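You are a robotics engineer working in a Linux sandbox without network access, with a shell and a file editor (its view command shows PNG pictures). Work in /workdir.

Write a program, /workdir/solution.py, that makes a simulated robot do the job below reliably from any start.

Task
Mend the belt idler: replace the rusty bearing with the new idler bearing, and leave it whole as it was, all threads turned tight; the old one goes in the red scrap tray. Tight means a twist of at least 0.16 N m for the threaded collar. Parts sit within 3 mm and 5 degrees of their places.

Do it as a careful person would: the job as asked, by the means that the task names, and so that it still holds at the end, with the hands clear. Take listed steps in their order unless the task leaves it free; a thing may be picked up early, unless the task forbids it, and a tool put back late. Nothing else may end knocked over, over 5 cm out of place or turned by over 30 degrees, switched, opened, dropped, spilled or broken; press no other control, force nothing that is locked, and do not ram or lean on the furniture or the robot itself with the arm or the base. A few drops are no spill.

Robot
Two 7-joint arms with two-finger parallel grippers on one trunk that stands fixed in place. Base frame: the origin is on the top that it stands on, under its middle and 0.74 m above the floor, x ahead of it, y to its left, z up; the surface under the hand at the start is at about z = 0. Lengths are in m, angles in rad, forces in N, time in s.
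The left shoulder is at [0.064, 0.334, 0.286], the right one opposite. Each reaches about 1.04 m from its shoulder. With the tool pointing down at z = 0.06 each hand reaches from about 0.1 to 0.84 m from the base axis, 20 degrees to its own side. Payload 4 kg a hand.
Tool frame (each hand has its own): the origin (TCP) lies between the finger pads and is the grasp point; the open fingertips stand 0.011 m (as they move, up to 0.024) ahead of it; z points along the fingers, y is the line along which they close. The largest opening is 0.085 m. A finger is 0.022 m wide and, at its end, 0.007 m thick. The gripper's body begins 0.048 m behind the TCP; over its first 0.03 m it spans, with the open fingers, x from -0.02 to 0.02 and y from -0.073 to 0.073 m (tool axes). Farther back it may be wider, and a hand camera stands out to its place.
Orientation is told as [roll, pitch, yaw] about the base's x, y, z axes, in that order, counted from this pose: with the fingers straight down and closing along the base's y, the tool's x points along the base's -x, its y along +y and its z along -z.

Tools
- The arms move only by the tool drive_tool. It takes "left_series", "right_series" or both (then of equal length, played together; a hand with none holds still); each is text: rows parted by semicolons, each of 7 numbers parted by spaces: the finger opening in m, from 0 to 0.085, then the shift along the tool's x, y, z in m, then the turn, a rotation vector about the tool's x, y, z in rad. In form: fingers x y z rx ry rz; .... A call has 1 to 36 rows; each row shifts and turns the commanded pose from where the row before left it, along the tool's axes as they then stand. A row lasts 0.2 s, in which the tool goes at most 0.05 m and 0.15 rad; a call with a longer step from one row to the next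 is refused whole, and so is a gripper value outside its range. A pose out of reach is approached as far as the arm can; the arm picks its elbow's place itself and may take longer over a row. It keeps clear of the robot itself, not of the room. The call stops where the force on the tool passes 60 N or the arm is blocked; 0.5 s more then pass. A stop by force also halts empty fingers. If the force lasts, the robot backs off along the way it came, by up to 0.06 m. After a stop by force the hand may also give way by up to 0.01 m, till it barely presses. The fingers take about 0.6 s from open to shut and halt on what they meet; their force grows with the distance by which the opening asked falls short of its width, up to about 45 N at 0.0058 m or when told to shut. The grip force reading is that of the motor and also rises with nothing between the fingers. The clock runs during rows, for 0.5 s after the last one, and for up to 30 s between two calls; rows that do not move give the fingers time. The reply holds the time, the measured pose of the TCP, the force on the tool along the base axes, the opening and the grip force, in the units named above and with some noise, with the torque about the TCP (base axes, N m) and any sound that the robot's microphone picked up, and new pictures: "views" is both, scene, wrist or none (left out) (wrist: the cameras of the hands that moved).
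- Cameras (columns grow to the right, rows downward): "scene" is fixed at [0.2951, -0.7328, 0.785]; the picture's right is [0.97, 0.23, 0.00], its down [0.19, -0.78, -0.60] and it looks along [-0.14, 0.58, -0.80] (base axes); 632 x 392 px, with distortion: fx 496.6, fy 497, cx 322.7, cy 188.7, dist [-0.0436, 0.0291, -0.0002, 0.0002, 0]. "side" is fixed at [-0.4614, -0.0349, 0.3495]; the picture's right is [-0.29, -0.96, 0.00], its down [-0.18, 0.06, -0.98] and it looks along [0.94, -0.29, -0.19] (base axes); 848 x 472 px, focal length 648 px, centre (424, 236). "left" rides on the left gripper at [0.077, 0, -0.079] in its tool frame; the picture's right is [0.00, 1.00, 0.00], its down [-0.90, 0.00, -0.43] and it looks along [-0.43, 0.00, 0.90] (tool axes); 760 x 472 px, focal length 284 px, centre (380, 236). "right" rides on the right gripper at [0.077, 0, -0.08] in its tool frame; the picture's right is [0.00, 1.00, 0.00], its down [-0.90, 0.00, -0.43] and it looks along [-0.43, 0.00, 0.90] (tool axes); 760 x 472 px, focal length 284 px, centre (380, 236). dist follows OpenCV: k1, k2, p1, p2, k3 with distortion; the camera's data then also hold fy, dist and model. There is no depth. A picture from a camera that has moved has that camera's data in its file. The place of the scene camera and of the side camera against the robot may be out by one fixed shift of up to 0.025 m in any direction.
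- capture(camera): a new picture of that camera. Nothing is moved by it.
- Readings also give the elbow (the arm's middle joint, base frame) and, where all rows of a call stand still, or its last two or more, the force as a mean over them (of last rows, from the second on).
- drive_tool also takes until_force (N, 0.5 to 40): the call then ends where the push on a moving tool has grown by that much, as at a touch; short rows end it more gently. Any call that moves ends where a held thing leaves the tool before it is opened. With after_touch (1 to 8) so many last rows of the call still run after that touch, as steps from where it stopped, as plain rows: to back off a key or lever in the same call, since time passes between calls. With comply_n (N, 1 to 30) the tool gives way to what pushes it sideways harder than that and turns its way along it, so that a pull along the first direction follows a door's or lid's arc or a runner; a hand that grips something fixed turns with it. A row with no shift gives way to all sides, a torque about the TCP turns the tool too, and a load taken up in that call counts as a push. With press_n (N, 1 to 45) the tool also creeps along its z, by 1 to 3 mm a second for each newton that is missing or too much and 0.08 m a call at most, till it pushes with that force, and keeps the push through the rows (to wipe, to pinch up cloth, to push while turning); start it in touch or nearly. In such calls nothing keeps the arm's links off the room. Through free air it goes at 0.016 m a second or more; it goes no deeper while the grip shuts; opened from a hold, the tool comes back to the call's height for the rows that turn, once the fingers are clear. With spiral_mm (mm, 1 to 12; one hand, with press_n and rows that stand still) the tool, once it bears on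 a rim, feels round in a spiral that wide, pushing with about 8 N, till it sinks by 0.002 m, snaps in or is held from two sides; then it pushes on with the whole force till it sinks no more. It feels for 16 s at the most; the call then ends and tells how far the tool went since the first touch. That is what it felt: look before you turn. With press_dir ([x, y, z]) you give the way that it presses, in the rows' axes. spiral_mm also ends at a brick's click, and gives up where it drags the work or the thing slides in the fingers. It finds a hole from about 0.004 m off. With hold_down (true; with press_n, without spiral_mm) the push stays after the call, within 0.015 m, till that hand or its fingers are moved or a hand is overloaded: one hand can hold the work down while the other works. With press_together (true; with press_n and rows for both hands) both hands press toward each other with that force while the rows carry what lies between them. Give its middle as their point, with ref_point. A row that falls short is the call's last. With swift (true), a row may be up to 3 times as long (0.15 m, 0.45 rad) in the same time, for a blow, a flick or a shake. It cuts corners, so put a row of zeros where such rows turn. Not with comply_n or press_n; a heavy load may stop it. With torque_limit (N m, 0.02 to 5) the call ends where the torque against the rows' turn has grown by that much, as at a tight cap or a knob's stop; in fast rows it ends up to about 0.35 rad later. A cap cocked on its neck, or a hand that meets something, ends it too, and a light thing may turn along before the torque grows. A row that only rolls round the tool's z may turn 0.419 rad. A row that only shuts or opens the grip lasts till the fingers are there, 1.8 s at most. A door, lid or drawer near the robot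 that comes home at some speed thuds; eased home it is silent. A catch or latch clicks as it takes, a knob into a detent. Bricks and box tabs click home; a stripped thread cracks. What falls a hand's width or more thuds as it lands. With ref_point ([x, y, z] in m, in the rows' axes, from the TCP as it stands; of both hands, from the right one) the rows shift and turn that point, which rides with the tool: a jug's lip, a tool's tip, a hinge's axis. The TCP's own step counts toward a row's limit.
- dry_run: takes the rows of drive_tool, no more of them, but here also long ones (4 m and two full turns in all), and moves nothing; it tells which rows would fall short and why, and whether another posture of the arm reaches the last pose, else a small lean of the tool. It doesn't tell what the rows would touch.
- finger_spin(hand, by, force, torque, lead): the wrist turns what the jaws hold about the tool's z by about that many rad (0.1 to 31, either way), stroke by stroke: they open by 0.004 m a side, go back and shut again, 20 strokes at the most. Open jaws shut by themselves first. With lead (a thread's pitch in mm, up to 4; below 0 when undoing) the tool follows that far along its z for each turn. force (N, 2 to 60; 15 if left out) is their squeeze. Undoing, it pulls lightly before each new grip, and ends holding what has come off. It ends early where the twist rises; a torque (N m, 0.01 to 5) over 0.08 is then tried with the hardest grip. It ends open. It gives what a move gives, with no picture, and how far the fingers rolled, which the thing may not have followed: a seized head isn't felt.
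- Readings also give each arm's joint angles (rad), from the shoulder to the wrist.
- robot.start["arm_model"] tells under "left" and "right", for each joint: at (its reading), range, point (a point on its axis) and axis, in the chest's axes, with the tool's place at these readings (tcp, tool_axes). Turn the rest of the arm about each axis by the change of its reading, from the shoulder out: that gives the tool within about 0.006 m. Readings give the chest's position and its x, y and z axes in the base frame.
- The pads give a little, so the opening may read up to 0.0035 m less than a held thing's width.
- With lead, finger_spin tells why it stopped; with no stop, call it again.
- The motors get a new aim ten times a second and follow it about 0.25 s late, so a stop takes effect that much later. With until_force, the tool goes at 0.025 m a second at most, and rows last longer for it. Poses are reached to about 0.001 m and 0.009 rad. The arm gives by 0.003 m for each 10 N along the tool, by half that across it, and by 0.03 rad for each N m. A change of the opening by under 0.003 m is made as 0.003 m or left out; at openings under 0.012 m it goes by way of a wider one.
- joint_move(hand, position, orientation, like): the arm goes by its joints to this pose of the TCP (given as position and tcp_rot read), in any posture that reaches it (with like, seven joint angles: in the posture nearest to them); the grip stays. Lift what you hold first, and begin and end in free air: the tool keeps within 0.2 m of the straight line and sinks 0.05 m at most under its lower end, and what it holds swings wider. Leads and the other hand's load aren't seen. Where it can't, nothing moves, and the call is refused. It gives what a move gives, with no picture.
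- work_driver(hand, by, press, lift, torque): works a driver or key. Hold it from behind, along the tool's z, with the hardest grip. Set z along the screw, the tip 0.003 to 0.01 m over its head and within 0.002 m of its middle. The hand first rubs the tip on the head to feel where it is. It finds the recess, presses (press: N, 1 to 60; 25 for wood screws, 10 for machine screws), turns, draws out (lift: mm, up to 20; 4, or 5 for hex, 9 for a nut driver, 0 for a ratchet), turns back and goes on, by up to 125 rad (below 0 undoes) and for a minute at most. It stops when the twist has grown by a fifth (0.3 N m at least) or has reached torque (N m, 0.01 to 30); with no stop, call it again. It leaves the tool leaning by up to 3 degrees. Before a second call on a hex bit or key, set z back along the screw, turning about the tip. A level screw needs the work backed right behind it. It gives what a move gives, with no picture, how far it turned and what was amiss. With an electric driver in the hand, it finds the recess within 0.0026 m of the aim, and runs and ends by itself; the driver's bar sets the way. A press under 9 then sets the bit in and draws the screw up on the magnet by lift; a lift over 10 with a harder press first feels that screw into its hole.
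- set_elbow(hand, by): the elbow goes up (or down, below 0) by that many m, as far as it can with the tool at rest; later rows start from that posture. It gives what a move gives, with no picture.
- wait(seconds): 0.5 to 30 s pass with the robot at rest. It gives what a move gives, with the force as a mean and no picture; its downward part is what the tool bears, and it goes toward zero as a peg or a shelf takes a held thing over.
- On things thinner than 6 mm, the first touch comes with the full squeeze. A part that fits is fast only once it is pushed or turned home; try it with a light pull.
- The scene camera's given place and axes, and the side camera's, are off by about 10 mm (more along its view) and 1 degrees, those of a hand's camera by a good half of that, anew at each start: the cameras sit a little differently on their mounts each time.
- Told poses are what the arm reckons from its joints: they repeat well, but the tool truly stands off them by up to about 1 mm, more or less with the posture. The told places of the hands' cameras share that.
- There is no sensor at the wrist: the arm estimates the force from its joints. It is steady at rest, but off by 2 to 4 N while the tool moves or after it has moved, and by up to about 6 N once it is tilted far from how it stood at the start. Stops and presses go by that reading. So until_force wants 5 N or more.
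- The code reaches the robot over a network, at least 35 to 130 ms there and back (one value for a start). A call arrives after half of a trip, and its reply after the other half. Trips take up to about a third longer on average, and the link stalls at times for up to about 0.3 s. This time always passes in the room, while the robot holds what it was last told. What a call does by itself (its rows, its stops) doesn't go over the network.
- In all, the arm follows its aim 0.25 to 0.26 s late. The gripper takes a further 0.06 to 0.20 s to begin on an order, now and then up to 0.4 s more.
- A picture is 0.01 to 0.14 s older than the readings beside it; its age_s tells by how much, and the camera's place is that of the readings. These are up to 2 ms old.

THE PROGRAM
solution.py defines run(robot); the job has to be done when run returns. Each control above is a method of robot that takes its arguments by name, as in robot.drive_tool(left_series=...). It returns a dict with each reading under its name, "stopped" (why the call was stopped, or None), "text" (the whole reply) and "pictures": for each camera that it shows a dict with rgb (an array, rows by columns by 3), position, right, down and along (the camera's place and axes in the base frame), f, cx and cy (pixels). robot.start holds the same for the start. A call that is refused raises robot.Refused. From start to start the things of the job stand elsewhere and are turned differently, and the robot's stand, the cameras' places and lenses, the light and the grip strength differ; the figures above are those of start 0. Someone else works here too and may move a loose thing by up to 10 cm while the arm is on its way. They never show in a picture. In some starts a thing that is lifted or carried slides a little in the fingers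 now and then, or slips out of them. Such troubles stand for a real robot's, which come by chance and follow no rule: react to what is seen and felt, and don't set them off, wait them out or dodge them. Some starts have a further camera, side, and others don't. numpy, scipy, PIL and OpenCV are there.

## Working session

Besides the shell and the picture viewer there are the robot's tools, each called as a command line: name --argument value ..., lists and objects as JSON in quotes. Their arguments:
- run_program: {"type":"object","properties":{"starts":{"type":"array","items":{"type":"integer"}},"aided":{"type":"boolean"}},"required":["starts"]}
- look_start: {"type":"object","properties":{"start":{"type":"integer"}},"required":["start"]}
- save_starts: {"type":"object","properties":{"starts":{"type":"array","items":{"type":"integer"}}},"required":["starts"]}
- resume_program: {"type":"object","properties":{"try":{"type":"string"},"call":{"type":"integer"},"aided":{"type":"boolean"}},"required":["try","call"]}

Start 0 reads:
clock: 0.0
left_position: [0.4598, -0.018, 0.363]
left_tcp_rot: [0.0, 0.0, 0.0]
left_wrist_force: [0.0, 0.0, 0.0]
left_wrist_torque: [0.0, -0.01, 0.0]
left_opening: 0.085
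left_gripper_force: 0.0
left_joint angles: [0.733, 0.539, 0.04, 0.948, -0.021, 1.653, 2.44]
left_elbow: [0.2249, 0.189, 0.647]
right_position: [0.4066, -0.4276, 0.3975]
right_tcp_rot: [-0.002, -0.002, 0.0]
right_wrist_force: [-0.1, 0.1, 0.0]
right_wrist_torque: [-0.03, -0.01, 0.0]
right_opening: 0.085
right_gripper_force: 0.1
right_joint angles: [0.672, 0.159, 1.147, 1.48, -0.143, 1.593, -2.676]
right_elbow: [0.1219, -0.2921, 0.7001]
chest position: [-0.0001, 0.0001, 0.2859]
chest axes: [[1.0, 0.0, 0.0], [0.0, 1.0, 0.0], [0.0, 0.0, 1.0]]
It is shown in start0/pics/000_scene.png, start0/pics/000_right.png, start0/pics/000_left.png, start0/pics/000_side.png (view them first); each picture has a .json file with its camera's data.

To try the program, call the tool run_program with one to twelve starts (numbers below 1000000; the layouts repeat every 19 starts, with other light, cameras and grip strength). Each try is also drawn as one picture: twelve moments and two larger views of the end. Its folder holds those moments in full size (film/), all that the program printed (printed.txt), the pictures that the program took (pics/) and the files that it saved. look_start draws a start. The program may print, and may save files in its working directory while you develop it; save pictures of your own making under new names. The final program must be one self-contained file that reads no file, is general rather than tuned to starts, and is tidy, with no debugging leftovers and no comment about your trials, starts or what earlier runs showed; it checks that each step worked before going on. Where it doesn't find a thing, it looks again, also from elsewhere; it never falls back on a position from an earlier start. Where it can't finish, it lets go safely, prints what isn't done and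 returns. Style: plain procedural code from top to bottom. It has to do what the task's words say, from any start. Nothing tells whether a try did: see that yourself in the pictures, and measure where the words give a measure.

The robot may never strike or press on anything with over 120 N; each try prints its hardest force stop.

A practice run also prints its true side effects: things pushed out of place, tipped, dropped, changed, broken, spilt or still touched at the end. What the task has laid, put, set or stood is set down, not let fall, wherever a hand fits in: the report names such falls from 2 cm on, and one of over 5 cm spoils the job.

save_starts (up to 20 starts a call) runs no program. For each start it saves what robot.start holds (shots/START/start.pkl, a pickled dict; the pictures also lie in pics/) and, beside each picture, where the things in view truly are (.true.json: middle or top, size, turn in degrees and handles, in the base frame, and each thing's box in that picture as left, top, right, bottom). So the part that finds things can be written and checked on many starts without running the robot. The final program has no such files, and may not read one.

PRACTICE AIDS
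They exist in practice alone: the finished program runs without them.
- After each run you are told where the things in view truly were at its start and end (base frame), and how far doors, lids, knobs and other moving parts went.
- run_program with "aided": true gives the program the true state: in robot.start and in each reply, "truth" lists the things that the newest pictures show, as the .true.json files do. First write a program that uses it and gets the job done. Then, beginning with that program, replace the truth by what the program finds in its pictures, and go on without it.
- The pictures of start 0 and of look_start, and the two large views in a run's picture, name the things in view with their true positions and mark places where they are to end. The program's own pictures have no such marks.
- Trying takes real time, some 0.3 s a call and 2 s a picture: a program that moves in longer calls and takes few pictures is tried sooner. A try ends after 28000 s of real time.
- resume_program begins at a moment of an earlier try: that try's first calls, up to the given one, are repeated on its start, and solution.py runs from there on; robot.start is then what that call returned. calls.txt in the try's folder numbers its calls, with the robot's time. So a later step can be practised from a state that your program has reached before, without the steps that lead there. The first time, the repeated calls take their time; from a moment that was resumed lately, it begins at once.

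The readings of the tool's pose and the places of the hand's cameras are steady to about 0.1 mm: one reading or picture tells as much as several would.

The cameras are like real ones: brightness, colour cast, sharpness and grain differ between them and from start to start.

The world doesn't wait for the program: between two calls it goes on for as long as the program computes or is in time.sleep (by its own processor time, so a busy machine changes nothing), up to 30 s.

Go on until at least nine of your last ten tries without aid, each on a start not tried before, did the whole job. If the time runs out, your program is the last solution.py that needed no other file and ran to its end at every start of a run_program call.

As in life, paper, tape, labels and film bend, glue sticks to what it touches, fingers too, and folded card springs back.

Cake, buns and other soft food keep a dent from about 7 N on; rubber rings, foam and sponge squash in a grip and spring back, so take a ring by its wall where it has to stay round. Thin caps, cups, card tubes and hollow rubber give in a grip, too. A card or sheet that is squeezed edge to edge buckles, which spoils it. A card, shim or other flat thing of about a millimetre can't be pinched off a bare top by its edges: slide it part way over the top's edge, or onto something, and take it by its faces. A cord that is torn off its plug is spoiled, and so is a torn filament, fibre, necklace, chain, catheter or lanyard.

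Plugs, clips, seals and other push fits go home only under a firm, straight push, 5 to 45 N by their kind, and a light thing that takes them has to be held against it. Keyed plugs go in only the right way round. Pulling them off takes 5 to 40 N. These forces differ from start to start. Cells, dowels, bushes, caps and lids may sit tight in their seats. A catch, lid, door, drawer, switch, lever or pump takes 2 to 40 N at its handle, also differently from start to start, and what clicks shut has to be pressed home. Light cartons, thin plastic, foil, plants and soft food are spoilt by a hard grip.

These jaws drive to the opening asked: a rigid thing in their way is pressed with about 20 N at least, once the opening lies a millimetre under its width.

```bash
cd /workdir; ls -laR . | head -50; cat start0/pics/*.json; nproc; free -g; python3 -c "import sys, numpy, scipy, cv2; print(sys.version, numpy.__version__, scipy.__version__, cv2.__version__)"
```

```text
.:
total 16
drwxr-xr-x  4 agent agent 4096 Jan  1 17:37 .
drwxr-xr-x 22 root  root  4096 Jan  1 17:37 ..
drwxr-xr-x  2 agent agent 4096 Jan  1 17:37 pics
drwxr-xr-x  3 agent agent 4096 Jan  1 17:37 start0

./pics:
total 8
drwxr-xr-x 2 agent agent 4096 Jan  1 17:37 .
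drwxr-xr-x 4 agent agent 4096 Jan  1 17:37 ..

./start0:
total 12
drwxr-xr-x 3 agent agent 4096 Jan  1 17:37 .
drwxr-xr-x 4 agent agent 4096 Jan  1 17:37 ..
drwxr-xr-x 2 agent agent 4096 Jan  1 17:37 pics

./start0/pics:
total 1848
drwxr-xr-x 2 agent agent   4096 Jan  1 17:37 .
drwxr-xr-x 3 agent agent   4096 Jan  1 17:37 ..
-rw-r--r-- 1 agent agent    197 Jan  1  1970 000_left.json
-rw-r--r-- 1 agent agent 477227 Jan  1  1970 000_left.png
-rw-r--r-- 1 agent agent    196 Jan  1  1970 000_right.json
-rw-r--r-- 1 agent agent 472810 Jan  1  1970 000_right.png
-rw-r--r-- 1 agent agent    274 Jan  1  1970 000_scene.json
-rw-r--r-- 1 agent agent 304807 Jan  1  1970 000_scene.png
-rw-r--r-- 1 agent agent    201 Jan  1  1970 000_side.json
-rw-r--r-- 1 agent agent 604133 Jan  1  1970 000_side.png
{"position": [0.3834, -0.018, 0.4429], "right": [-0.0002, 1.0, -0.0025], "down": [0.9023, 0.0013, 0.4312], "along": [0.4312, -0.0021, -0.9023], "f": 283.9, "cx": 380.0, "cy": 236.0, "age_s": 0.092}{"position": [0.3304, -0.4277, 0.4766], "right": [0.0006, 1.0, -0.0034], "down": [0.9018, 0.001, 0.4323], "along": [0.4323, -0.0032, -0.9018], "f": 283.9, "cx": 380.0, "cy": 236.0, "age_s": 0.113}{"position": [0.2951, -0.7328, 0.785], "right": [0.9727, 0.232, 0.0], "down": [0.1857, -0.7786, -0.5994], "along": [-0.1391, 0.583, -0.8005], "f": 496.6, "cx": 322.7, "cy": 188.7, "fy": 497.0, "dist": [-0.0436, 0.0291, -0.0002, 0.0002, 0], "model": "radial", "age_s": 0.122}{"position": [-0.4614, -0.0349, 0.3495], "right": [-0.2909, -0.9567, 0.0], "down": [-0.1811, 0.0551, -0.9819], "along": [0.9395, -0.2857, -0.1892], "f": 648.4, "cx": 424.0, "cy": 236.0, "age_s": 0.103}2
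               total        used        free      shared  buff/cache   available
Mem:               3           0           3           0           0           3
Swap:              0           0           0
3.13.15 (main, Aug  5 2026, 12:25:43) [GCC 15.3.0] 2.3.5 1.16.1 4.12.0
```

View /workdir/start0/pics/000_scene.png

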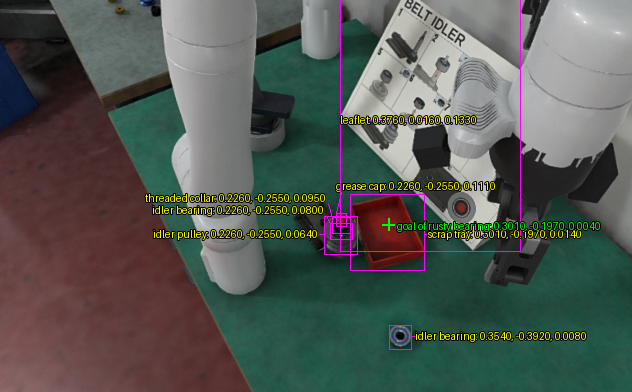

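View /workdir/start0/pics/000_right.png

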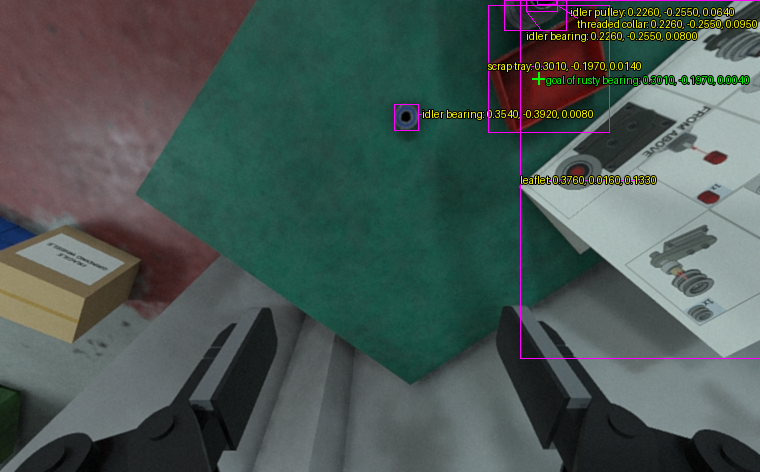

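View /workdir/start0/pics/000_left.png

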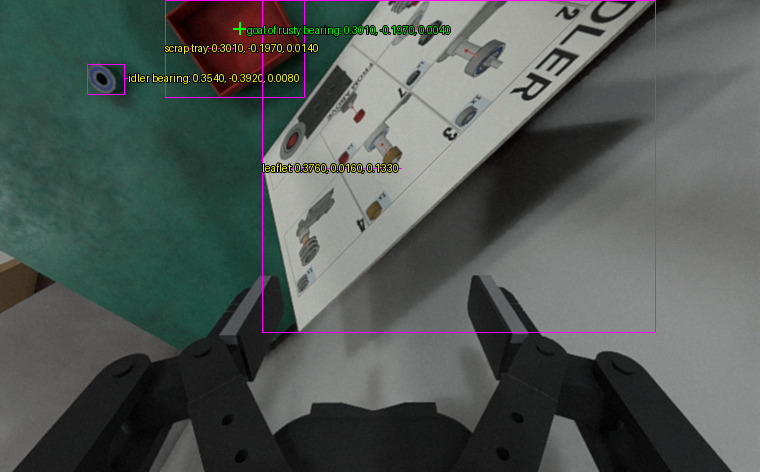

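View /workdir/start0/pics/000_side.png

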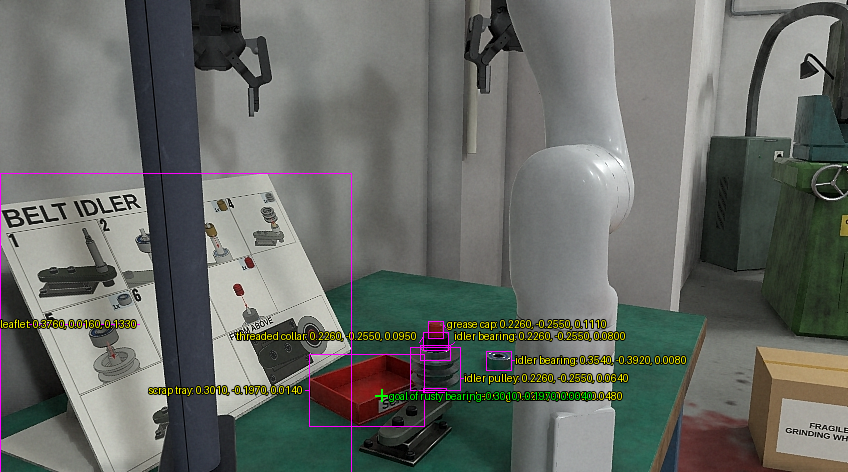

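save_starts --starts '[0,1,2,3,4,5,6,7,8,9,10,11,12,13,14,15,16,17,18]'

```text
shots/0: start.pkl, pics/000_scene.true.json, pics/000_right.true.json, pics/000_left.true.json, pics/000_side.true.json
shots/1: start.pkl, pics/000_scene.true.json, pics/000_right.true.json, pics/000_left.true.json, pics/000_side.true.json
shots/2: start.pkl, pics/000_scene.true.json, pics/000_right.true.json, pics/000_left.true.json, pics/000_side.true.json
shots/3: start.pkl, pics/000_scene.true.json, pics/000_right.true.json, pics/000_left.true.json, pics/000_side.true.json
shots/4: start.pkl, pics/000_scene.true.json, pics/000_right.true.json, pics/000_left.true.json, pics/000_side.true.json
shots/5: start.pkl, pics/000_scene.true.json, pics/000_right.true.json, pics/000_left.true.json, pics/000_side.true.json
shots/6: start.pkl, pics/000_scene.true.json, pics/000_right.true.json, pics/000_left.true.json, pics/000_side.true.json
shots/7: start.pkl, pics/000_scene.true.json, pics/000_right.true.json, pics/000_left.true.json, pics/000_side.true.json
shots/8: start.pkl, pics/000_scene.true.json, pics/000_right.true.json, pics/000_left.true.json, pics/000_side.true.json
shots/9: start.pkl, pics/000_scene.true.json, pics/000_right.true.json, pics/000_left.true.json, pics/000_side.true.json
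shots/10: start.pkl, pics/000_scene.true.json, pics/000_right.true.json, pics/000_left.true.json, pics/000_side.true.json
shots/11: start.pkl, pics/000_scene.true.json, pics/000_right.true.json, pics/000_left.true.json, pics/000_side.true.json
shots/12: start.pkl, pics/000_scene.true.json, pics/000_right.true.json, pics/000_left.true.json, pics/000_side.true.json
shots/13: start.pkl, pics/000_scene.true.json, pics/000_right.true.json, pics/000_left.true.json, pics/000_side.true.json
shots/14: start.pkl, pics/000_scene.true.json, pics/000_right.true.json, pics/000_left.true.json, pics/000_side.true.json
shots/15: start.pkl, pics/000_scene.true.json, pics/000_right.true.json, pics/000_left.true.json, pics/000_side.true.json
shots/16: start.pkl, pics/000_scene.true.json, pics/000_right.true.json, pics/000_left.true.json, pics/000_side.true.json
shots/17: start.pkl, pics/000_scene.true.json, pics/000_right.true.json, pics/000_left.true.json, pics/000_side.true.json
shots/18: start.pkl, pics/000_scene.true.json, pics/000_right.true.json, pics/000_left.true.json, pics/000_side.true.json
```

```bash
cd /workdir; ls -R shots/0; for f in shots/0/pics/*.true.json; do echo $f; cat $f; echo; done; python3 -c "
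import pickle
d=pickle.load(open('shots/0/start.pkl','rb'))
for k,v in d.items():
    if k=='pictures':
        for c,p in v.items():
            print(c,{a:(b if a!='rgb' else b.shape) for a,b in p.items()})
    else: print(k,repr(v))
"
```

```text
shots/0:
pics
start.pkl

shots/0/pics:
000_left.json
000_left.png
000_left.true.json
000_right.json
000_right.png
000_right.true.json
000_scene.json
000_scene.png
000_scene.true.json
000_side.json
000_side.png
000_side.true.json
shots/0/pics/000_left.true.json
{"time_s": 0.0, "things": [{"name": "idler bearing", "centre": [0.354, -0.392, 0.008], "size": [0.035, 0.035, 0.016], "yaw": 55.0, "tilt": 0, "foot_top_z": [0.0, 0.016], "box": [87, 64, 124, 94]}, {"name": "idler pulley", "centre": [0.226, -0.255, 0.064], "size": [0.058, 0.058, 0.032], "yaw": -45.0, "tilt": 0, "foot_top_z": [0.048, 0.08]}, {"name": "idler bearing", "centre": [0.226, -0.255, 0.08], "size": [0.035, 0.035, 0.016], "yaw": -45.0, "tilt": 0, "foot_top_z": [0.072, 0.088]}, {"name": "threaded collar", "centre": [0.226, -0.255, 0.095], "size": [0.03, 0.03, 0.014], "yaw": -45.0, "tilt": 0, "foot_top_z": [0.088, 0.102]}, {"name": "grease cap", "centre": [0.226, -0.255, 0.111], "size": [0.017, 0.017, 0.015], "yaw": -45.0, "tilt": 0, "foot_top_z": [0.103, 0.118]}, {"name": "rusty bearing", "centre": [0.226, -0.255, 0.048], "size": [0.035, 0.035, 0.016], "yaw": -45.0, "tilt": 0, "foot_top_z": [0.04, 0.056]}, {"name": "red scrap tray", "top": [0.301, -0.197, 0.004], "size": [0.12, 0.09], "yaw": -62.0}, {"name": "leaflet", "centre": [0.376, 0.016, 0.133], "size": [0.42, 0.193, 0.265], "yaw": -43.0, "tilt": 0, "foot_top_z": [0.0, 0.265], "box": [262, 0, 655, 332]}, {"name": "scrap tray", "centre": [0.301, -0.197, 0.014], "size": [0.13, 0.1, 0.028], "yaw": -62.0, "tilt":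 0, "foot_top_z": [0.0, 0.028], "box": [165, 0, 304, 97]}]}
shots/0/pics/000_right.true.json
{"time_s": 0.0, "things": [{"name": "idler bearing", "centre": [0.354, -0.392, 0.008], "size": [0.035, 0.035, 0.016], "yaw": 55.0, "tilt": 0, "foot_top_z": [0.0, 0.016], "box": [394, 104, 418, 130]}, {"name": "idler pulley", "centre": [0.226, -0.255, 0.064], "size": [0.058, 0.058, 0.032], "yaw": -45.0, "tilt": 0, "foot_top_z": [0.048, 0.08], "box": [504, 0, 566, 30]}, {"name": "idler bearing", "centre": [0.226, -0.255, 0.08], "size": [0.035, 0.035, 0.016], "yaw": -45.0, "tilt": 0, "foot_top_z": [0.072, 0.088], "box": [526, 0, 557, 11]}, {"name": "threaded collar", "centre": [0.226, -0.255, 0.095], "size": [0.03, 0.03, 0.014], "yaw": -45.0, "tilt": 0, "foot_top_z": [0.088, 0.102], "box": [537, 0, 556, 4]}, {"name": "grease cap", "centre": [0.226, -0.255, 0.111], "size": [0.017, 0.017, 0.015], "yaw": -45.0, "tilt": 0, "foot_top_z": [0.103, 0.118]}, {"name": "rusty bearing", "centre": [0.226, -0.255, 0.048], "size": [0.035, 0.035, 0.016], "yaw": -45.0, "tilt": 0, "foot_top_z": [0.04, 0.056]}, {"name": "red scrap tray", "top": [0.301, -0.197, 0.004], "size": [0.12, 0.09], "yaw": -62.0}, {"name": "leaflet", "centre": [0.376, 0.016, 0.133], "size": [0.42, 0.193, 0.265], "yaw": -43.0, "tilt": 0, "foot_top_z": [0.0, 0.265], "box": [520, 0, 760, 358]}, {"name": "scrap tray", "centre": [0.301, -0.197, 0.014], "size": [0.13, 0.1, 0.028], "yaw": -62.0, "tilt": 0, "foot_top_z": [0.0, 0.028], "box": [488, 5, 609, 132]}]}
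shots/0/pics/000_scene.true.json
{"time_s": 0.0, "things": [{"name": "idler bearing", "centre": [0.354, -0.392, 0.008], "size": [0.035, 0.035, 0.016], "yaw": 55.0, "tilt": 0, "foot_top_z": [0.0, 0.016], "box": [389, 325, 411, 349]}, {"name": "idler pulley", "centre": [0.226, -0.255, 0.064], "size": [0.058, 0.058, 0.032], "yaw": -45.0, "tilt": 0, "foot_top_z": [0.048, 0.08], "box": [324, 216, 357, 254]}, {"name": "idler bearing", "centre": [0.226, -0.255, 0.08], "size": [0.035, 0.035, 0.016], "yaw": -45.0, "tilt": 0, "foot_top_z": [0.072, 0.088], "box": [330, 223, 352, 239]}, {"name": "threaded collar", "centre": [0.226, -0.255, 0.095], "size": [0.03, 0.03, 0.014], "yaw": -45.0, "tilt": 0, "foot_top_z": [0.088, 0.102], "box": [332, 217, 350, 233]}, {"name": "grease cap", "centre": [0.226, -0.255, 0.111], "size": [0.017, 0.017, 0.015], "yaw": -45.0, "tilt": 0, "foot_top_z": [0.103, 0.118], "box": [336, 213, 346, 226]}, {"name": "rusty bearing", "centre": [0.226, -0.255, 0.048], "size": [0.035, 0.035, 0.016], "yaw": -45.0, "tilt": 0, "foot_top_z": [0.04, 0.056]}, {"name": "red scrap tray", "top": [0.301, -0.197, 0.004], "size": [0.12, 0.09], "yaw": -62.0}, {"name": "leaflet", "centre": [0.376, 0.016, 0.133], "size": [0.42, 0.193, 0.265], "yaw": -43.0, "tilt": 0, "foot_top_z": [0.0, 0.265], "box": [340, -10, 520, 251]}, {"name": "scrap tray", "centre": [0.301, -0.197, 0.014], "size": [0.13, 0.1, 0.028], "yaw": -62.0, "tilt": 0, "foot_top_z": [0.0, 0.028], "box": [350, 194, 424, 270]}]}
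shots/0/pics/000_side.true.json
{"time_s": 0.0, "things": [{"name": "idler bearing", "centre": [0.354, -0.392, 0.008], "size": [0.035, 0.035, 0.016], "yaw": 55.0, "tilt": 0, "foot_top_z": [0.0, 0.016], "box": [486, 351, 511, 370]}, {"name": "idler pulley", "centre": [0.226, -0.255, 0.064], "size": [0.058, 0.058, 0.032], "yaw": -45.0, "tilt": 0, "foot_top_z": [0.048, 0.08], "box": [410, 347, 460, 390]}, {"name": "idler bearing", "centre": [0.226, -0.255, 0.08], "size": [0.035, 0.035, 0.016], "yaw": -45.0, "tilt": 0, "foot_top_z": [0.072, 0.088], "box": [420, 345, 450, 360]}, {"name": "threaded collar", "centre": [0.226, -0.255, 0.095], "size": [0.03, 0.03, 0.014], "yaw": -45.0, "tilt": 0, "foot_top_z": [0.088, 0.102], "box": [423, 332, 448, 350]}, {"name": "grease cap", "centre": [0.226, -0.255, 0.111], "size": [0.017, 0.017, 0.015], "yaw": -45.0, "tilt": 0, "foot_top_z": [0.103, 0.118], "box": [428, 321, 443, 338]}, {"name": "rusty bearing", "centre": [0.226, -0.255, 0.048], "size": [0.035, 0.035, 0.016], "yaw": -45.0, "tilt": 0, "foot_top_z": [0.04, 0.056], "box": [423, 388, 446, 392]}, {"name": "red scrap tray", "top": [0.301, -0.197, 0.004], "size": [0.12, 0.09], "yaw": -62.0}, {"name": "leaflet", "centre": [0.376, 0.016, 0.133], "size": [0.42, 0.193, 0.265], "yaw": -43.0, "tilt": 0, "foot_top_z": [0.0, 0.265], "box": [0, 173, 351, 472]}, {"name": "scrap tray", "centre": [0.301, -0.197, 0.014], "size": [0.13, 0.1, 0.028], "yaw": -62.0, "tilt": 0, "foot_top_z": [0.0, 0.028], "box": [309, 354, 424, 426]}]}
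stopped None
text 'clock: 0.0\nleft_position: [0.4598, -0.018, 0.363]\nleft_tcp_rot: [0.0, 0.0, 0.0]\nleft_wrist_force: [0.0, 0.0, 0.0]\nleft_wrist_torque: [0.0, -0.01, 0.0]\nleft_opening: 0.085\nleft_gripper_force: 0.0\nleft_joint angles: [0.733, 0.539, 0.04, 0.948, -0.021, 1.653, 2.44]\nleft_elbow: [0.2249, 0.189, 0.647]\nright_position: [0.4066, -0.4276, 0.3975]\nright_tcp_rot: [-0.002, -0.002, 0.0]\nright_wrist_force: [-0.1, 0.1, 0.0]\nright_wrist_torque: [-0.03, -0.01, 0.0]\nright_opening: 0.085\nright_gripper_force: 0.1\nright_joint angles: [0.672, 0.159, 1.147, 1.48, -0.143, 1.593, -2.676]\nright_elbow: [0.1219, -0.2921, 0.7001]\nchest position: [-0.0001, 0.0001, 0.2859]\nchest axes: [[1.0, 0.0, 0.0], [0.0, 1.0, 0.0], [0.0, 0.0, 1.0]]'
clock 0.0
left_position [0.4598, -0.018, 0.363]
left_tcp_rot [0.0, 0.0, 0.0]
left_wrist_force [0.0, 0.0, 0.0]
left_wrist_torque [0.0, -0.01, 0.0]
left_opening 0.085
left_gripper_force 0.0
left_joint angles [0.733, 0.539, 0.04, 0.948, -0.021, 1.653, 2.44]
left_elbow [0.2249, 0.189, 0.647]
right_position [0.4066, -0.4276, 0.3975]
right_tcp_rot [-0.002, -0.002, 0.0]
right_wrist_force [-0.1, 0.1, 0.0]
right_wrist_torque [-0.03, -0.01, 0.0]
right_opening 0.085
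right_gripper_force 0.1
right_joint angles [0.672, 0.159, 1.147, 1.48, -0.143, 1.593, -2.676]
right_elbow [0.1219, -0.2921, 0.7001]
chest position [-0.0001, 0.0001, 0.2859]
chest axes [[1.0, 0.0, 0.0], [0.0, 1.0, 0.0], [0.0, 0.0, 1.0]]
scene {'position': array([ 0.2951, -0.7328,  0.785 ]), 'right': array([0.9727, 0.232 , 0.    ]), 'down': array([ 0.1857, -0.7786, -0.5994]), 'along': array([-0.1391,  0.583 , -0.8005]), 'f': 496.6, 'cx': 322.7, 'cy': 188.7, 'fy': 497.0, 'dist': array([-0.0436,  0.0291, -0.0002,  0.0002,  0.    ]), 'model': 'radial', 'age_s': 0.122, 'rgb': (392, 632, 3)}
right {'position': array([ 0.3304, -0.4277,  0.4766]), 'right': array([ 6.0e-04,  1.0e+00, -3.4e-03]), 'down': array([0.9018, 0.001 , 0.4323]), 'along': array([ 0.4323, -0.0032, -0.9018]), 'f': 283.9, 'cx': 380.0, 'cy': 236.0, 'age_s': 0.113, 'rgb': (472, 760, 3)}
left {'position': array([ 0.3834, -0.018 ,  0.4429]), 'right': array([-2.0e-04,  1.0e+00, -2.5e-03]), 'down': array([0.9023, 0.0013, 0.4312]), 'along': array([ 0.4312, -0.0021, -0.9023]), 'f': 283.9, 'cx': 380.0, 'cy': 236.0, 'age_s': 0.092, 'rgb': (472, 760, 3)}
side {'position': array([-0.4614, -0.0349,  0.3495]), 'right': array([-0.2909, -0.9567,  0.    ]), 'down': array([-0.1811,  0.0551, -0.9819]), 'along': array([ 0.9395, -0.2857, -0.1892]), 'f': 648.4, 'cx': 424.0, 'cy': 236.0, 'age_s': 0.103, 'rgb': (472, 848, 3)}
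arm_model {'left': {'at': [0.73286, 0.54, 0.03979, 0.94824, -0.02077, 1.65318, 2.44032], 'range': [[-3.05433, 3.05433], [-2.19911, 2.19911], [-3.05433, 3.05433], [0.03491, 2.53073], [-3.05433, 3.05433], [-2.04204, 2.04204], [-3.05433, 3.05433]], 'point': [[0.06, 0.33, -0.1283], [0.0636, 0.334, 0.0], [0.1482, 0.2664, 0.1805], [0.2245, 0.1891, 0.3608], [0.3792, 0.0504, 0.378], [0.4598, -0.0178, 0.3867], [0.4598, -0.018, 0.2193]], 'axis': [[0.0, 0.0, -1.0], [0.669, 0.7433, 0.0], [0.3821, -0.3439, 0.8577], [0.6432, 0.7655, 0.0204], [0.7619, -0.6424, 0.0829], [0.6446, 0.7645, -0.0002], [0.0003, -0.0005, -1.0]], 'slides': [False, False, False, False, False, False, False], 'tcp': [0.4598, -0.0181, 0.0772], 'tool_axes': [[-1.0, -0.0007, -0.0003], [-0.0007, 1.0, -0.0005], [0.0003, -0.0005, -1.0]]}, 'right': {'at': [0.6723, 0.159, 1.14633, 1.48056, -0.14399, 1.59314, -2.67576], 'range': [[-3.05433, 3.05433], [-2.19911, 2.19911], [-3.05433, 3.05433], [0.03491, 2.53073], [-3.05433, 3.05433], [-2.04204, 2.04204], [-3.05433, 3.05433]], 'point': [[0.06, -0.33, -0.1283], [0.0633, -0.3342, 0.0], [0.0934, -0.3185, 0.2078], [0.1223, -0.2921, 0.4146], [0.3113, -0.38, 0.4187], [0.406, -0.4274, 0.4212], [0.4063, -0.4275, 0.2538]], 'axis': [[0.0, 0.0, 1.0], [-0.6227, 0.7824, 0.0], [-0.1238, -0.0985, -0.9874], [0.4475, 0.8826, -0.1442], [-0.8932, 0.4489, -0.0241], [0.4491, 0.8935, -0.0008], [-0.0012, 0.0015, 1.0]], 'slides': [False, False, False, False, False, False, False], 'tcp': [0.4064, -0.4277, 0.1117], 'tool_axes': [[-1.0, 0.0, -0.0012], [0.0, 1.0, -0.0015], [0.0012, -0.0015, -1.0]]}}
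```

```bash
cd /workdir; python3 -c "
import pickle, json, glob
import numpy as np
for s in range(19):
    d=pickle.load(open(f'shots/{s}/start.pkl','rb'))
    t=json.load(open(f'shots/{s}/pics/000_scene.true.json'))
    print('== start',s,'L',d['left_position'],d['left_tcp_rot'],'R',d['right_position'],d['right_tcp_rot'],'chest',d['chest position'], 'scene',d['pictures']['scene']['position'], d['pictures']['scene']['rgb'].shape,'side',d['pictures'].get('side',{}).get('position'), d['pictures']['right']['rgb'].shape, d['pictures']['right']['f'])
    for th in t['things']:
        print('    ',th['name'],th.get('centre',th.get('top')),th['size'],th['yaw'],th.get('tilt'),th.get('foot_top_z'), 'box' in th)
"
```

```text
== start 0 L [0.4598, -0.018, 0.363] [0.0, 0.0, 0.0] R [0.4066, -0.4276, 0.3975] [-0.002, -0.002, 0.0] chest [-0.0001, 0.0001, 0.2859] scene [ 0.2951 -0.7328  0.785 ] (392, 632, 3) side [-0.4614 -0.0349  0.3495] (472, 760, 3) 283.9
     idler bearing [0.354, -0.392, 0.008] [0.035, 0.035, 0.016] 55.0 0 [0.0, 0.016] True
     idler pulley [0.226, -0.255, 0.064] [0.058, 0.058, 0.032] -45.0 0 [0.048, 0.08] True
     idler bearing [0.226, -0.255, 0.08] [0.035, 0.035, 0.016] -45.0 0 [0.072, 0.088] True
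     threaded collar [0.226, -0.255, 0.095] [0.03, 0.03, 0.014] -45.0 0 [0.088, 0.102] True
     grease cap [0.226, -0.255, 0.111] [0.017, 0.017, 0.015] -45.0 0 [0.103, 0.118] True
     rusty bearing [0.226, -0.255, 0.048] [0.035, 0.035, 0.016] -45.0 0 [0.04, 0.056] False
     red scrap tray [0.301, -0.197, 0.004] [0.12, 0.09] -62.0 None None False
     leaflet [0.376, 0.016, 0.133] [0.42, 0.193, 0.265] -43.0 0 [0.0, 0.265] True
     scrap tray [0.301, -0.197, 0.014] [0.13, 0.1, 0.028] -62.0 0 [0.0, 0.028] True
== start 1 L [0.4666, 0.3859, 0.3187] [0.0, 0.0, -0.002] R [0.3754, 0.0199, 0.3744] [0.0, 0.0, 0.0] chest [0.0, -0.0, 0.2858] scene [-0.2546 -0.5097  0.6479] (392, 632, 3) side [-0.828  -1.0314  0.7779] (472, 760, 3) 283.9
     idler bearing [0.27, 0.14, 0.008] [0.035, 0.035, 0.016] -85.0 0 [0.0, 0.016] True
     idler pulley [0.18, 0.11, 0.064] [0.058, 0.058, 0.032] -90.0 0 [0.048, 0.08] True
     idler bearing [0.18, 0.11, 0.08] [0.035, 0.035, 0.016] -90.0 0 [0.072, 0.088] True
     threaded collar [0.18, 0.11, 0.095] [0.03, 0.03, 0.014] -90.0 0 [0.088, 0.102] True
     grease cap [0.18, 0.11, 0.111] [0.017, 0.017, 0.015] -90.0 0 [0.103, 0.118] True
     red scrap tray [0.13, -0.17, 0.004] [0.12, 0.09] -90.0 None None False
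     leaflet [0.489, 0.124, 0.133] [0.42, 0.193, 0.265] -89.0 0 [0.0, 0.265] True
== start 2 L [0.434, 0.5174, 0.3201] [0.0, 0.0, 0.0] R [0.3747, 0.027, 0.3704] [0.002, 0.0, 0.0] chest [-0.0002, -0.0, 0.2859] scene [-0.2294 -0.4286  0.6311] (392, 632, 3) side [ 0.3827 -0.5898  0.4834] (472, 760, 3) 283.9
     idler bearing [0.185, 0.092, 0.008] [0.035, 0.035, 0.016] -72.0 0 [0.0, 0.016] True
     idler pulley [0.18, 0.16, 0.064] [0.058, 0.058, 0.032] -90.0 0 [0.048, 0.08] True
     idler bearing [0.18, 0.16, 0.08] [0.035, 0.035, 0.016] -90.0 0 [0.072, 0.088] True
     threaded collar [0.18, 0.16, 0.095] [0.03, 0.03, 0.014] -90.0 0 [0.088, 0.102] True
     grease cap [0.18, 0.16, 0.111] [0.017, 0.017, 0.015] -90.0 0 [0.103, 0.118] True
     red scrap tray [0.163, -0.078, 0.004] [0.12, 0.09] 110.0 None None False
     leaflet [0.462, 0.213, 0.133] [0.42, 0.193, 0.265] -81.0 0 [0.0, 0.265] True
     scrap tray [0.163, -0.078, 0.014] [0.13, 0.1, 0.028] 110.0 0 [0.0, 0.028] True
== start 3 L [0.3859, 0.4608, 0.3396] [0.0, 0.0, -0.002] R [0.3765, 0.0065, 0.3075] [0.0, -0.002, 0.0] chest [0.0, 0.0001, 0.2859] scene [-0.2867 -0.3459  0.7425] (392, 632, 3) side [ 0.4178 -0.6202  0.4145] (472, 760, 3) 283.9
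     idler bearing [0.108, 0.06, 0.008] [0.035, 0.035, 0.016] 18.0 0 [0.0, 0.016] False
     idler pulley [0.18, 0.16, 0.064] [0.058, 0.058, 0.032] -90.0 0 [0.048, 0.08] True
     idler bearing [0.18, 0.16, 0.08] [0.035, 0.035, 0.016] -90.0 0 [0.072, 0.088] True
     threaded collar [0.18, 0.16, 0.095] [0.03, 0.03, 0.014] -90.0 0 [0.088, 0.102] True
     grease cap [0.18, 0.16, 0.111] [0.017, 0.017, 0.015] -90.0 0 [0.103, 0.118] True
     red scrap tray [0.13, -0.12, 0.004] [0.12, 0.09] -90.0 None None False
     leaflet [0.509, 0.075, 0.133] [0.42, 0.193, 0.265] -92.0 0 [0.0, 0.265] True
     scrap tray [0.13, -0.12, 0.014] [0.13, 0.1, 0.028] -90.0 0 [0.0, 0.028] True
== start 4 L [0.4554, -0.063, 0.4031] [-0.002, 0.0, 0.002] R [0.4078, -0.5701, 0.3082] [0.0, 0.0, 0.0] chest [-0.0002, -0.0001, 0.2858] scene [-0.3076 -0.2232  0.6667] (392, 632, 3) side [ 0.4668 -1.0636  0.4427] (472, 760, 3) 283.9
     idler bearing [0.39, -0.238, 0.008] [0.035, 0.035, 0.016] -131.0 0 [0.0, 0.016] True
     idler pulley [0.226, -0.255, 0.064] [0.058, 0.058, 0.032] -45.0 0 [0.048, 0.08] True
     idler bearing [0.226, -0.255, 0.08] [0.035, 0.035, 0.016] -45.0 0 [0.072, 0.088] True
     threaded collar [0.226, -0.255, 0.095] [0.03, 0.03, 0.014] -45.0 0 [0.088, 0.102] True
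     grease cap [0.226, -0.255, 0.111] [0.017, 0.017, 0.015] -45.0 0 [0.103, 0.118] True
     red scrap tray [0.389, -0.488, 0.004] [0.12, 0.09] -45.0 None None False
     scrap tray [0.389, -0.488, 0.014] [0.13, 0.1, 0.028] -45.0 0 [0.0, 0.028] True
     leaflet [0.511, -0.129, 0.133] [0.42, 0.193, 0.265] -39.0 0 [0.0, 0.265] True
== start 5 L [0.5413, -0.0466, 0.2988] [0.0, 0.0, 0.001] R [0.4311, -0.6168, 0.299] [0.0, -0.002, 0.003] chest [-0.0001, 0.0, 0.2859] scene [-0.0077  0.2324  0.6713] (392, 632, 3) side [ 0.652  -1.0308  0.3965] (472, 760, 3) 283.9
     idler bearing [0.188, -0.327, 0.008] [0.035, 0.035, 0.016] 77.0 0 [0.0, 0.016] True
     idler pulley [0.226, -0.255, 0.064] [0.058, 0.058, 0.032] -45.0 0 [0.048, 0.08] True
     idler bearing [0.226, -0.255, 0.08] [0.035, 0.035, 0.016] -45.0 0 [0.072, 0.088] True
     threaded collar [0.226, -0.255, 0.095] [0.03, 0.03, 0.014] -45.0 0 [0.088, 0.102] True
     grease cap [0.226, -0.255, 0.111] [0.017, 0.017, 0.015] -45.0 0 [0.103, 0.118] True
     rusty bearing [0.226, -0.255, 0.048] [0.035, 0.035, 0.016] -45.0 0 [0.04, 0.056] False
     red scrap tray [0.389, -0.488, 0.004] [0.12, 0.09] -45.0 None None False
     leaflet [0.349, -0.082, 0.133] [0.42, 0.193, 0.265] -32.0 0 [0.0, 0.265] True
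     scrap tray [0.389, -0.488, 0.014] [0.13, 0.1, 0.028] -45.0 0 [0.0, 0.028] True
== start 6 L [0.541, 0.0589, 0.3072] [-0.002, -0.002, -0.002] R [0.4501, -0.3046, 0.3384] [0.0, -0.002, -0.002] chest [0.0002, 0.0001, 0.286] scene [-0.2052  0.4539  0.6169] (392, 632, 3) side [ 0.234  -0.8284  0.4714] (472, 760, 3) 283.9
     idler bearing [0.116, -0.11, 0.008] [0.035, 0.035, 0.016] -86.0 0 [0.0, 0.016] True
     idler pulley [0.18, -0.04, 0.064] [0.058, 0.058, 0.032] -90.0 0 [0.048, 0.08] True
     idler bearing [0.18, -0.04, 0.08] [0.035, 0.035, 0.016] -90.0 0 [0.072, 0.088] True
     threaded collar [0.18, -0.04, 0.095] [0.03, 0.03, 0.014] -90.0 0 [0.088, 0.102] True
     grease cap [0.18, -0.04, 0.111] [0.017, 0.017, 0.015] -90.0 0 [0.103, 0.118] True
     red scrap tray [0.298, -0.088, 0.004] [0.12, 0.09] 134.0 None None False
     leaflet [0.504, -0.014, 0.133] [0.42, 0.193, 0.265] -91.0 0 [0.0, 0.265] True
     scrap tray [0.298, -0.088, 0.014] [0.13, 0.1, 0.028] 134.0 0 [0.0, 0.028] True
== start 7 L [0.4599, -0.0026, 0.3656] [0.002, 0.0, 0.0] R [0.3976, -0.5871, 0.342] [0.0, 0.0, 0.0] chest [0.0001, 0.0002, 0.2858] scene [-0.1356  0.221   0.5859] (392, 632, 3) side [ 0.6737 -1.3462  0.4576] (472, 760, 3) 283.9
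     idler bearing [0.467, -0.32, 0.008] [0.035, 0.035, 0.016] -111.0 0 [0.0, 0.016] True
     idler pulley [0.226, -0.255, 0.064] [0.058, 0.058, 0.032] -45.0 0 [0.048, 0.08] True
     idler bearing [0.226, -0.255, 0.08] [0.035, 0.035, 0.016] -45.0 0 [0.072, 0.088] True
     threaded collar [0.226, -0.255, 0.095] [0.03, 0.03, 0.014] -45.0 0 [0.088, 0.102] True
     grease cap [0.226, -0.255, 0.111] [0.017, 0.017, 0.015] -45.0 0 [0.103, 0.118] True
     red scrap tray [0.287, -0.392, 0.004] [0.12, 0.09] 138.0 None None False
     leaflet [0.385, -0.029, 0.133] [0.42, 0.193, 0.265] -34.0 0 [0.0, 0.265] True
     scrap tray [0.287, -0.392, 0.014] [0.13, 0.1, 0.028] 138.0 0 [0.0, 0.028] True
== start 8 L [0.4467, 0.3088, 0.3293] [0.0, 0.0, 0.0] R [0.454, -0.0712, 0.3653] [0.0, 0.0, 0.0] chest [-0.0003, 0.0, 0.2858] scene [-0.0343  0.4783  0.8351] (392, 632, 3) side [ 0.3662 -0.667   0.4767] (472, 760, 3) 283.9
     idler bearing [0.279, 0.104, 0.008] [0.035, 0.035, 0.016] 141.0 0 [0.0, 0.016] True
     idler pulley [0.18, 0.06, 0.064] [0.058, 0.058, 0.032] -90.0 0 [0.048, 0.08] True
     idler bearing [0.18, 0.06, 0.08] [0.035, 0.035, 0.016] -90.0 0 [0.072, 0.088] True
     threaded collar [0.18, 0.06, 0.095] [0.03, 0.03, 0.014] -90.0 0 [0.088, 0.102] True
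     grease cap [0.18, 0.06, 0.111] [0.017, 0.017, 0.015] -90.0 0 [0.103, 0.118] True
     red scrap tray [0.245, -0.136, 0.004] [0.12, 0.09] 20.0 None None False
     leaflet [0.484, 0.135, 0.133] [0.42, 0.193, 0.265] -92.0 0 [0.0, 0.265] True
     scrap tray [0.245, -0.136, 0.014] [0.13, 0.1, 0.028] 20.0 0 [0.0, 0.028] True
== start 9 L [0.3961, 0.234, 0.3238] [0.0, -0.002, 0.0] R [0.4279, -0.1695, 0.3379] [-0.002, -0.002, -0.002] chest [0.0003, 0.0, 0.2856] scene [-0.1054  0.4203  0.8544] (392, 632, 3) side [-0.365   0.6354  0.3213] (472, 760, 3) 283.9
     idler bearing [0.087, -0.049, 0.008] [0.035, 0.035, 0.016] -62.0 0 [0.0, 0.016] True
     idler pulley [0.18, 0.06, 0.064] [0.058, 0.058, 0.032] -90.0 0 [0.048, 0.08] True
     idler bearing [0.18, 0.06, 0.08] [0.035, 0.035, 0.016] -90.0 0 [0.072, 0.088] True
     threaded collar [0.18, 0.06, 0.095] [0.03, 0.03, 0.014] -90.0 0 [0.088, 0.102] True
     grease cap [0.18, 0.06, 0.111] [0.017, 0.017, 0.015] -90.0 0 [0.103, 0.118] True
     rusty bearing [0.18, 0.06, 0.048] [0.035, 0.035, 0.016] -90.0 0 [0.04, 0.056] False
     red scrap tray [0.308, -0.088, 0.004] [0.12, 0.09] -17.0 None None False
     leaflet [0.505, 0.041, 0.133] [0.42, 0.193, 0.265] -92.0 0 [0.0, 0.265] True
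     scrap tray [0.308, -0.088, 0.014] [0.13, 0.1, 0.028] -17.0 0 [0.0, 0.028] True
== start 10 L [0.4522, 0.3019, 0.3106] [0.0, -0.002, 0.0] R [0.4423, -0.1269, 0.2982] [0.0, -0.002, 0.0] chest [0.0, -0.0, 0.2858] scene [-0.136   0.392   0.8353] (392, 632, 3) side [ 0.3097 -0.6811  0.4427] (472, 760, 3) 283.9
     idler bearing [0.328, 0.054, 0.008] [0.035, 0.035, 0.016] 138.0 0 [0.0, 0.016] True
     idler pulley [0.18, 0.06, 0.064] [0.058, 0.058, 0.032] -90.0 0 [0.048, 0.08] True
     idler bearing [0.18, 0.06, 0.08] [0.035, 0.035, 0.016] -90.0 0 [0.072, 0.088] True
     threaded collar [0.18, 0.06, 0.095] [0.03, 0.03, 0.014] -90.0 0 [0.088, 0.102] True
     grease cap [0.18, 0.06, 0.111] [0.017, 0.017, 0.015] -90.0 0 [0.103, 0.118] True
     red scrap tray [0.316, -0.126, 0.004] [0.12, 0.09] -86.0 None None False
     leaflet [0.501, -0.013, 0.133] [0.42, 0.193, 0.265] -88.0 0 [0.0, 0.265] True
     scrap tray [0.316, -0.126, 0.014] [0.13, 0.1, 0.028] -86.0 0 [0.0, 0.028] True
== start 11 L [0.4569, -0.0485, 0.403] [-0.002, 0.002, 0.0] R [0.4234, -0.5075, 0.3484] [0.0, 0.0, 0.0] chest [0.0002, -0.0, 0.2858] scene [ 0.3326 -0.8931  0.6731] (392, 632, 3) side [ 0.0321 -1.6745  0.7608] (472, 760, 3) 283.9
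     idler bearing [0.306, -0.261, 0.008] [0.035, 0.035, 0.016] 138.0 0 [0.0, 0.016] True
     idler pulley [0.226, -0.255, 0.064] [0.058, 0.058, 0.032] -45.0 0 [0.048, 0.08] True
     idler bearing [0.226, -0.255, 0.08] [0.035, 0.035, 0.016] -45.0 0 [0.072, 0.088] True
     threaded collar [0.226, -0.255, 0.095] [0.03, 0.03, 0.014] -45.0 0 [0.088, 0.102] True
     grease cap [0.226, -0.255, 0.111] [0.017, 0.017, 0.015] -45.0 0 [0.103, 0.118] True
     red scrap tray [0.365, -0.424, 0.004] [0.12, 0.09] 24.0 None None False
     leaflet [0.397, -0.033, 0.133] [0.42, 0.193, 0.265] -55.0 0 [0.0, 0.265] True
     scrap tray [0.365, -0.424, 0.014] [0.13, 0.1, 0.028] 24.0 0 [0.0, 0.028] True
== start 12 L [0.5422, 0.0318, 0.3155] [0.0, 0.0, -0.002] R [0.3348, -0.3156, 0.3984] [-0.002, -0.002, -0.001] chest [-0.0002, 0.0001, 0.2858] scene [-0.1874 -0.4893  0.8014] (392, 632, 3) side [0.3949 0.6481 0.3195] (472, 760, 3) 283.9
     idler bearing [0.108, -0.093, 0.008] [0.035, 0.035, 0.016] -114.0 0 [0.0, 0.016] True
     idler pulley [0.18, -0.04, 0.064] [0.058, 0.058, 0.032] -90.0 0 [0.048, 0.08] True
     idler bearing [0.18, -0.04, 0.08] [0.035, 0.035, 0.016] -90.0 0 [0.072, 0.088] True
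     threaded collar [0.18, -0.04, 0.095] [0.03, 0.03, 0.014] -90.0 0 [0.088, 0.102] True
     grease cap [0.18, -0.04, 0.111] [0.017, 0.017, 0.015] -90.0 0 [0.103, 0.118] True
     rusty bearing [0.18, -0.04, 0.048] [0.035, 0.035, 0.016] -90.0 0 [0.04, 0.056] False
     red scrap tray [0.3, -0.082, 0.004] [0.12, 0.09] 55.0 None None False
     leaflet [0.509, -0.069, 0.133] [0.42, 0.193, 0.265] -89.0 0 [0.0, 0.265] True
     scrap tray [0.3, -0.082, 0.014] [0.13, 0.1, 0.028] 55.0 0 [0.0, 0.028] True
== start 13 L [0.3815, 0.2569, 0.3655] [0.0, -0.003, -0.002] R [0.4395, -0.1345, 0.3356] [0.0, 0.0, 0.001] chest [-0.0, -0.0001, 0.2859] scene [-0.2675 -0.4121  0.6097] (392, 632, 3) side [ 0.3568 -0.6525  0.4655] (472, 760, 3) 283.9
     idler bearing [0.212, 0.03, 0.008] [0.035, 0.035, 0.016] 80.0 0 [0.0, 0.016] True
     idler pulley [0.18, 0.06, 0.064] [0.058, 0.058, 0.032] -90.0 0 [0.048, 0.08] True
     idler bearing [0.18, 0.06, 0.08] [0.035, 0.035, 0.016] -90.0 0 [0.072, 0.088] True
     threaded collar [0.18, 0.06, 0.095] [0.03, 0.03, 0.014] -90.0 0 [0.088, 0.102] True
     grease cap [0.18, 0.06, 0.111] [0.017, 0.017, 0.015] -90.0 0 [0.103, 0.118] True
     red scrap tray [0.305, -0.131, 0.004] [0.12, 0.09] 100.0 None None False
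     leaflet [0.494, 0.049, 0.133] [0.42, 0.193, 0.265] -92.0 0 [0.0, 0.265] True
     scrap tray [0.305, -0.131, 0.014] [0.13, 0.1, 0.028] 100.0 0 [0.0, 0.028] True
== start 14 L [0.3699, -0.0691, 0.3978] [0.0, 0.0, 0.0] R [0.4071, -0.6328, 0.3168] [0.0, 0.0, 0.0] chest [-0.0001, 0.0, 0.2858] scene [-0.2718 -0.2248  0.755 ] (392, 632, 3) side [ 0.3345 -1.1261  0.4603] (472, 760, 3) 283.9
     idler bearing [0.326, -0.195, 0.008] [0.035, 0.035, 0.016] -5.0 0 [0.0, 0.016] True
     idler pulley [0.226, -0.255, 0.064] [0.058, 0.058, 0.032] -45.0 0 [0.048, 0.08] True
     idler bearing [0.226, -0.255, 0.08] [0.035, 0.035, 0.016] -45.0 0 [0.072, 0.088] True
     threaded collar [0.226, -0.255, 0.095] [0.03, 0.03, 0.014] -45.0 0 [0.088, 0.102] True
     grease cap [0.226, -0.255, 0.111] [0.017, 0.017, 0.015] -45.0 0 [0.103, 0.118] True
     red scrap tray [0.389, -0.488, 0.004] [0.12, 0.09] -45.0 None None False
     leaflet [0.436, -0.07, 0.133] [0.42, 0.193, 0.265] -51.0 0 [0.0, 0.265] True
     scrap tray [0.389, -0.488, 0.014] [0.13, 0.1, 0.028] -45.0 0 [0.0, 0.028] True
== start 15 L [0.4587, -0.0261, 0.403] [0.002, 0.002, 0.0] R [0.41, -0.4741, 0.2994] [0.0, -0.002, 0.004] chest [0.0002, -0.0001, 0.2859] scene [ 0.5881 -1.1329  0.8872] (392, 632, 3) side [ 0.7859 -0.8526  0.3542] (472, 760, 3) 283.9
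     idler bearing [0.195, -0.196, 0.008] [0.035, 0.035, 0.016] -148.0 0 [0.0, 0.016] True
     idler pulley [0.156, -0.184, 0.064] [0.058, 0.058, 0.032] -45.0 0 [0.048, 0.08] True
     idler bearing [0.156, -0.184, 0.08] [0.035, 0.035, 0.016] -45.0 0 [0.072, 0.088] True
     threaded collar [0.156, -0.184, 0.095] [0.03, 0.03, 0.014] -45.0 0 [0.088, 0.102] True
     grease cap [0.156, -0.184, 0.111] [0.017, 0.017, 0.015] -45.0 0 [0.103, 0.118] True
     rusty bearing [0.156, -0.184, 0.048] [0.035, 0.035, 0.016] -45.0 0 [0.04, 0.056] False
     red scrap tray [0.318, -0.417, 0.004] [0.12, 0.09] -45.0 None None False
     scrap tray [0.318, -0.417, 0.014] [0.13, 0.1, 0.028] -45.0 0 [0.0, 0.028] True
     leaflet [0.366, -0.04, 0.133] [0.42, 0.193, 0.265] -25.0 0 [0.0, 0.265] True
== start 16 L [0.436, 0.3245, 0.3544] [0.0, 0.0, 0.0] R [0.3738, -0.044, 0.3878] [-0.002, -0.002, -0.003] chest [0.0001, 0.0001, 0.2858] scene [-0.0681 -0.3666  0.8747] (392, 632, 3) side [0.2761 0.867  0.423 ] (472, 760, 3) 283.9
     idler bearing [0.074, 0.045, 0.008] [0.035, 0.035, 0.016] -7.0 0 [0.0, 0.016] False
     idler pulley [0.18, 0.06, 0.064] [0.058, 0.058, 0.032] -90.0 0 [0.048, 0.08] True
     idler bearing [0.18, 0.06, 0.08] [0.035, 0.035, 0.016] -90.0 0 [0.072, 0.088] True
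     threaded collar [0.18, 0.06, 0.095] [0.03, 0.03, 0.014] -90.0 0 [0.088, 0.102] True
     grease cap [0.18, 0.06, 0.111] [0.017, 0.017, 0.015] -90.0 0 [0.103, 0.118] True
     red scrap tray [0.246, -0.095, 0.004] [0.12, 0.09] 100.0 None None False
     leaflet [0.496, 0.149, 0.133] [0.42, 0.193, 0.265] -86.0 0 [0.0, 0.265] True
     scrap tray [0.246, -0.095, 0.014] [0.13, 0.1, 0.028] 100.0 0 [0.0, 0.028] True
== start 17 L [0.3942, 0.237, 0.338] [0.0, 0.0, 0.0] R [0.4384, -0.1378, 0.3066] [0.0, 0.0, -0.002] chest [-0.0, 0.0, 0.2858] scene [-0.1249 -0.3839  0.7524] (392, 632, 3) side [ 0.3622 -0.6416  0.4602] (472, 760, 3) 283.9
     idler bearing [0.146, 0.006, 0.008] [0.035, 0.035, 0.016] -116.0 0 [0.0, 0.016] True
     idler pulley [0.18, 0.06, 0.064] [0.058, 0.058, 0.032] -90.0 0 [0.048, 0.08] True
     idler bearing [0.18, 0.06, 0.08] [0.035, 0.035, 0.016] -90.0 0 [0.072, 0.088] True
     threaded collar [0.18, 0.06, 0.095] [0.03, 0.03, 0.014] -90.0 0 [0.088, 0.102] True
     grease cap [0.18, 0.06, 0.111] [0.017, 0.017, 0.015] -90.0 0 [0.103, 0.118] True
     red scrap tray [0.317, -0.11, 0.004] [0.12, 0.09] 97.0 None None False
     leaflet [0.501, 0.062, 0.133] [0.42, 0.193, 0.265] -87.0 0 [0.0, 0.265] True
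     scrap tray [0.317, -0.11, 0.014] [0.13, 0.1, 0.028] 97.0 0 [0.0, 0.028] True
== start 18 L [0.4531, -0.0796, 0.3572] [-0.002, -0.002, 0.0] R [0.3818, -0.4978, 0.3413] [0.0, 0.0, 0.0] chest [0.0001, 0.0001, 0.2857] scene [-0.0541  0.3233  0.8928] (392, 632, 3) side [0.7969 0.3956 0.4331] (472, 760, 3) 283.9
     idler bearing [0.12, -0.051, 0.008] [0.035, 0.035, 0.016] 42.0 0 [0.0, 0.016] True
     idler pulley [0.07, -0.11, 0.064] [0.058, 0.058, 0.032] 90.0 0 [0.048, 0.08] True
     idler bearing [0.07, -0.11, 0.08] [0.035, 0.035, 0.016] 90.0 0 [0.072, 0.088] True
     threaded collar [0.07, -0.11, 0.095] [0.03, 0.03, 0.014] 90.0 0 [0.088, 0.102] True
     grease cap [0.07, -0.11, 0.111] [0.017, 0.017, 0.015] 90.0 0 [0.103, 0.118] True
     red scrap tray [0.12, 0.17, 0.004] [0.12, 0.09] 90.0 None None False
```

```bash
cd /workdir; mkdir -p view; python3 -c "
from PIL import Image
for cam in ['scene','side','right','left']:
  for part,(a,b) in enumerate([(0,9),(9,19)]):
    ims=[Image.open(f'shots/{s}/pics/000_{cam}.png').convert('RGB') for s in range(a,b)]
    W,H=632,392
    n=len(ims)
    M=Image.new('RGB',(W*3,H*((n+2)//3)))
    for i,im in enumerate(ims):
        M.paste(im.resize((W,H)),((i%3)*W,(i//3)*H))
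    M.save(f'view/m_{cam}_{part}.png')
"
```

```text
(no output)
```

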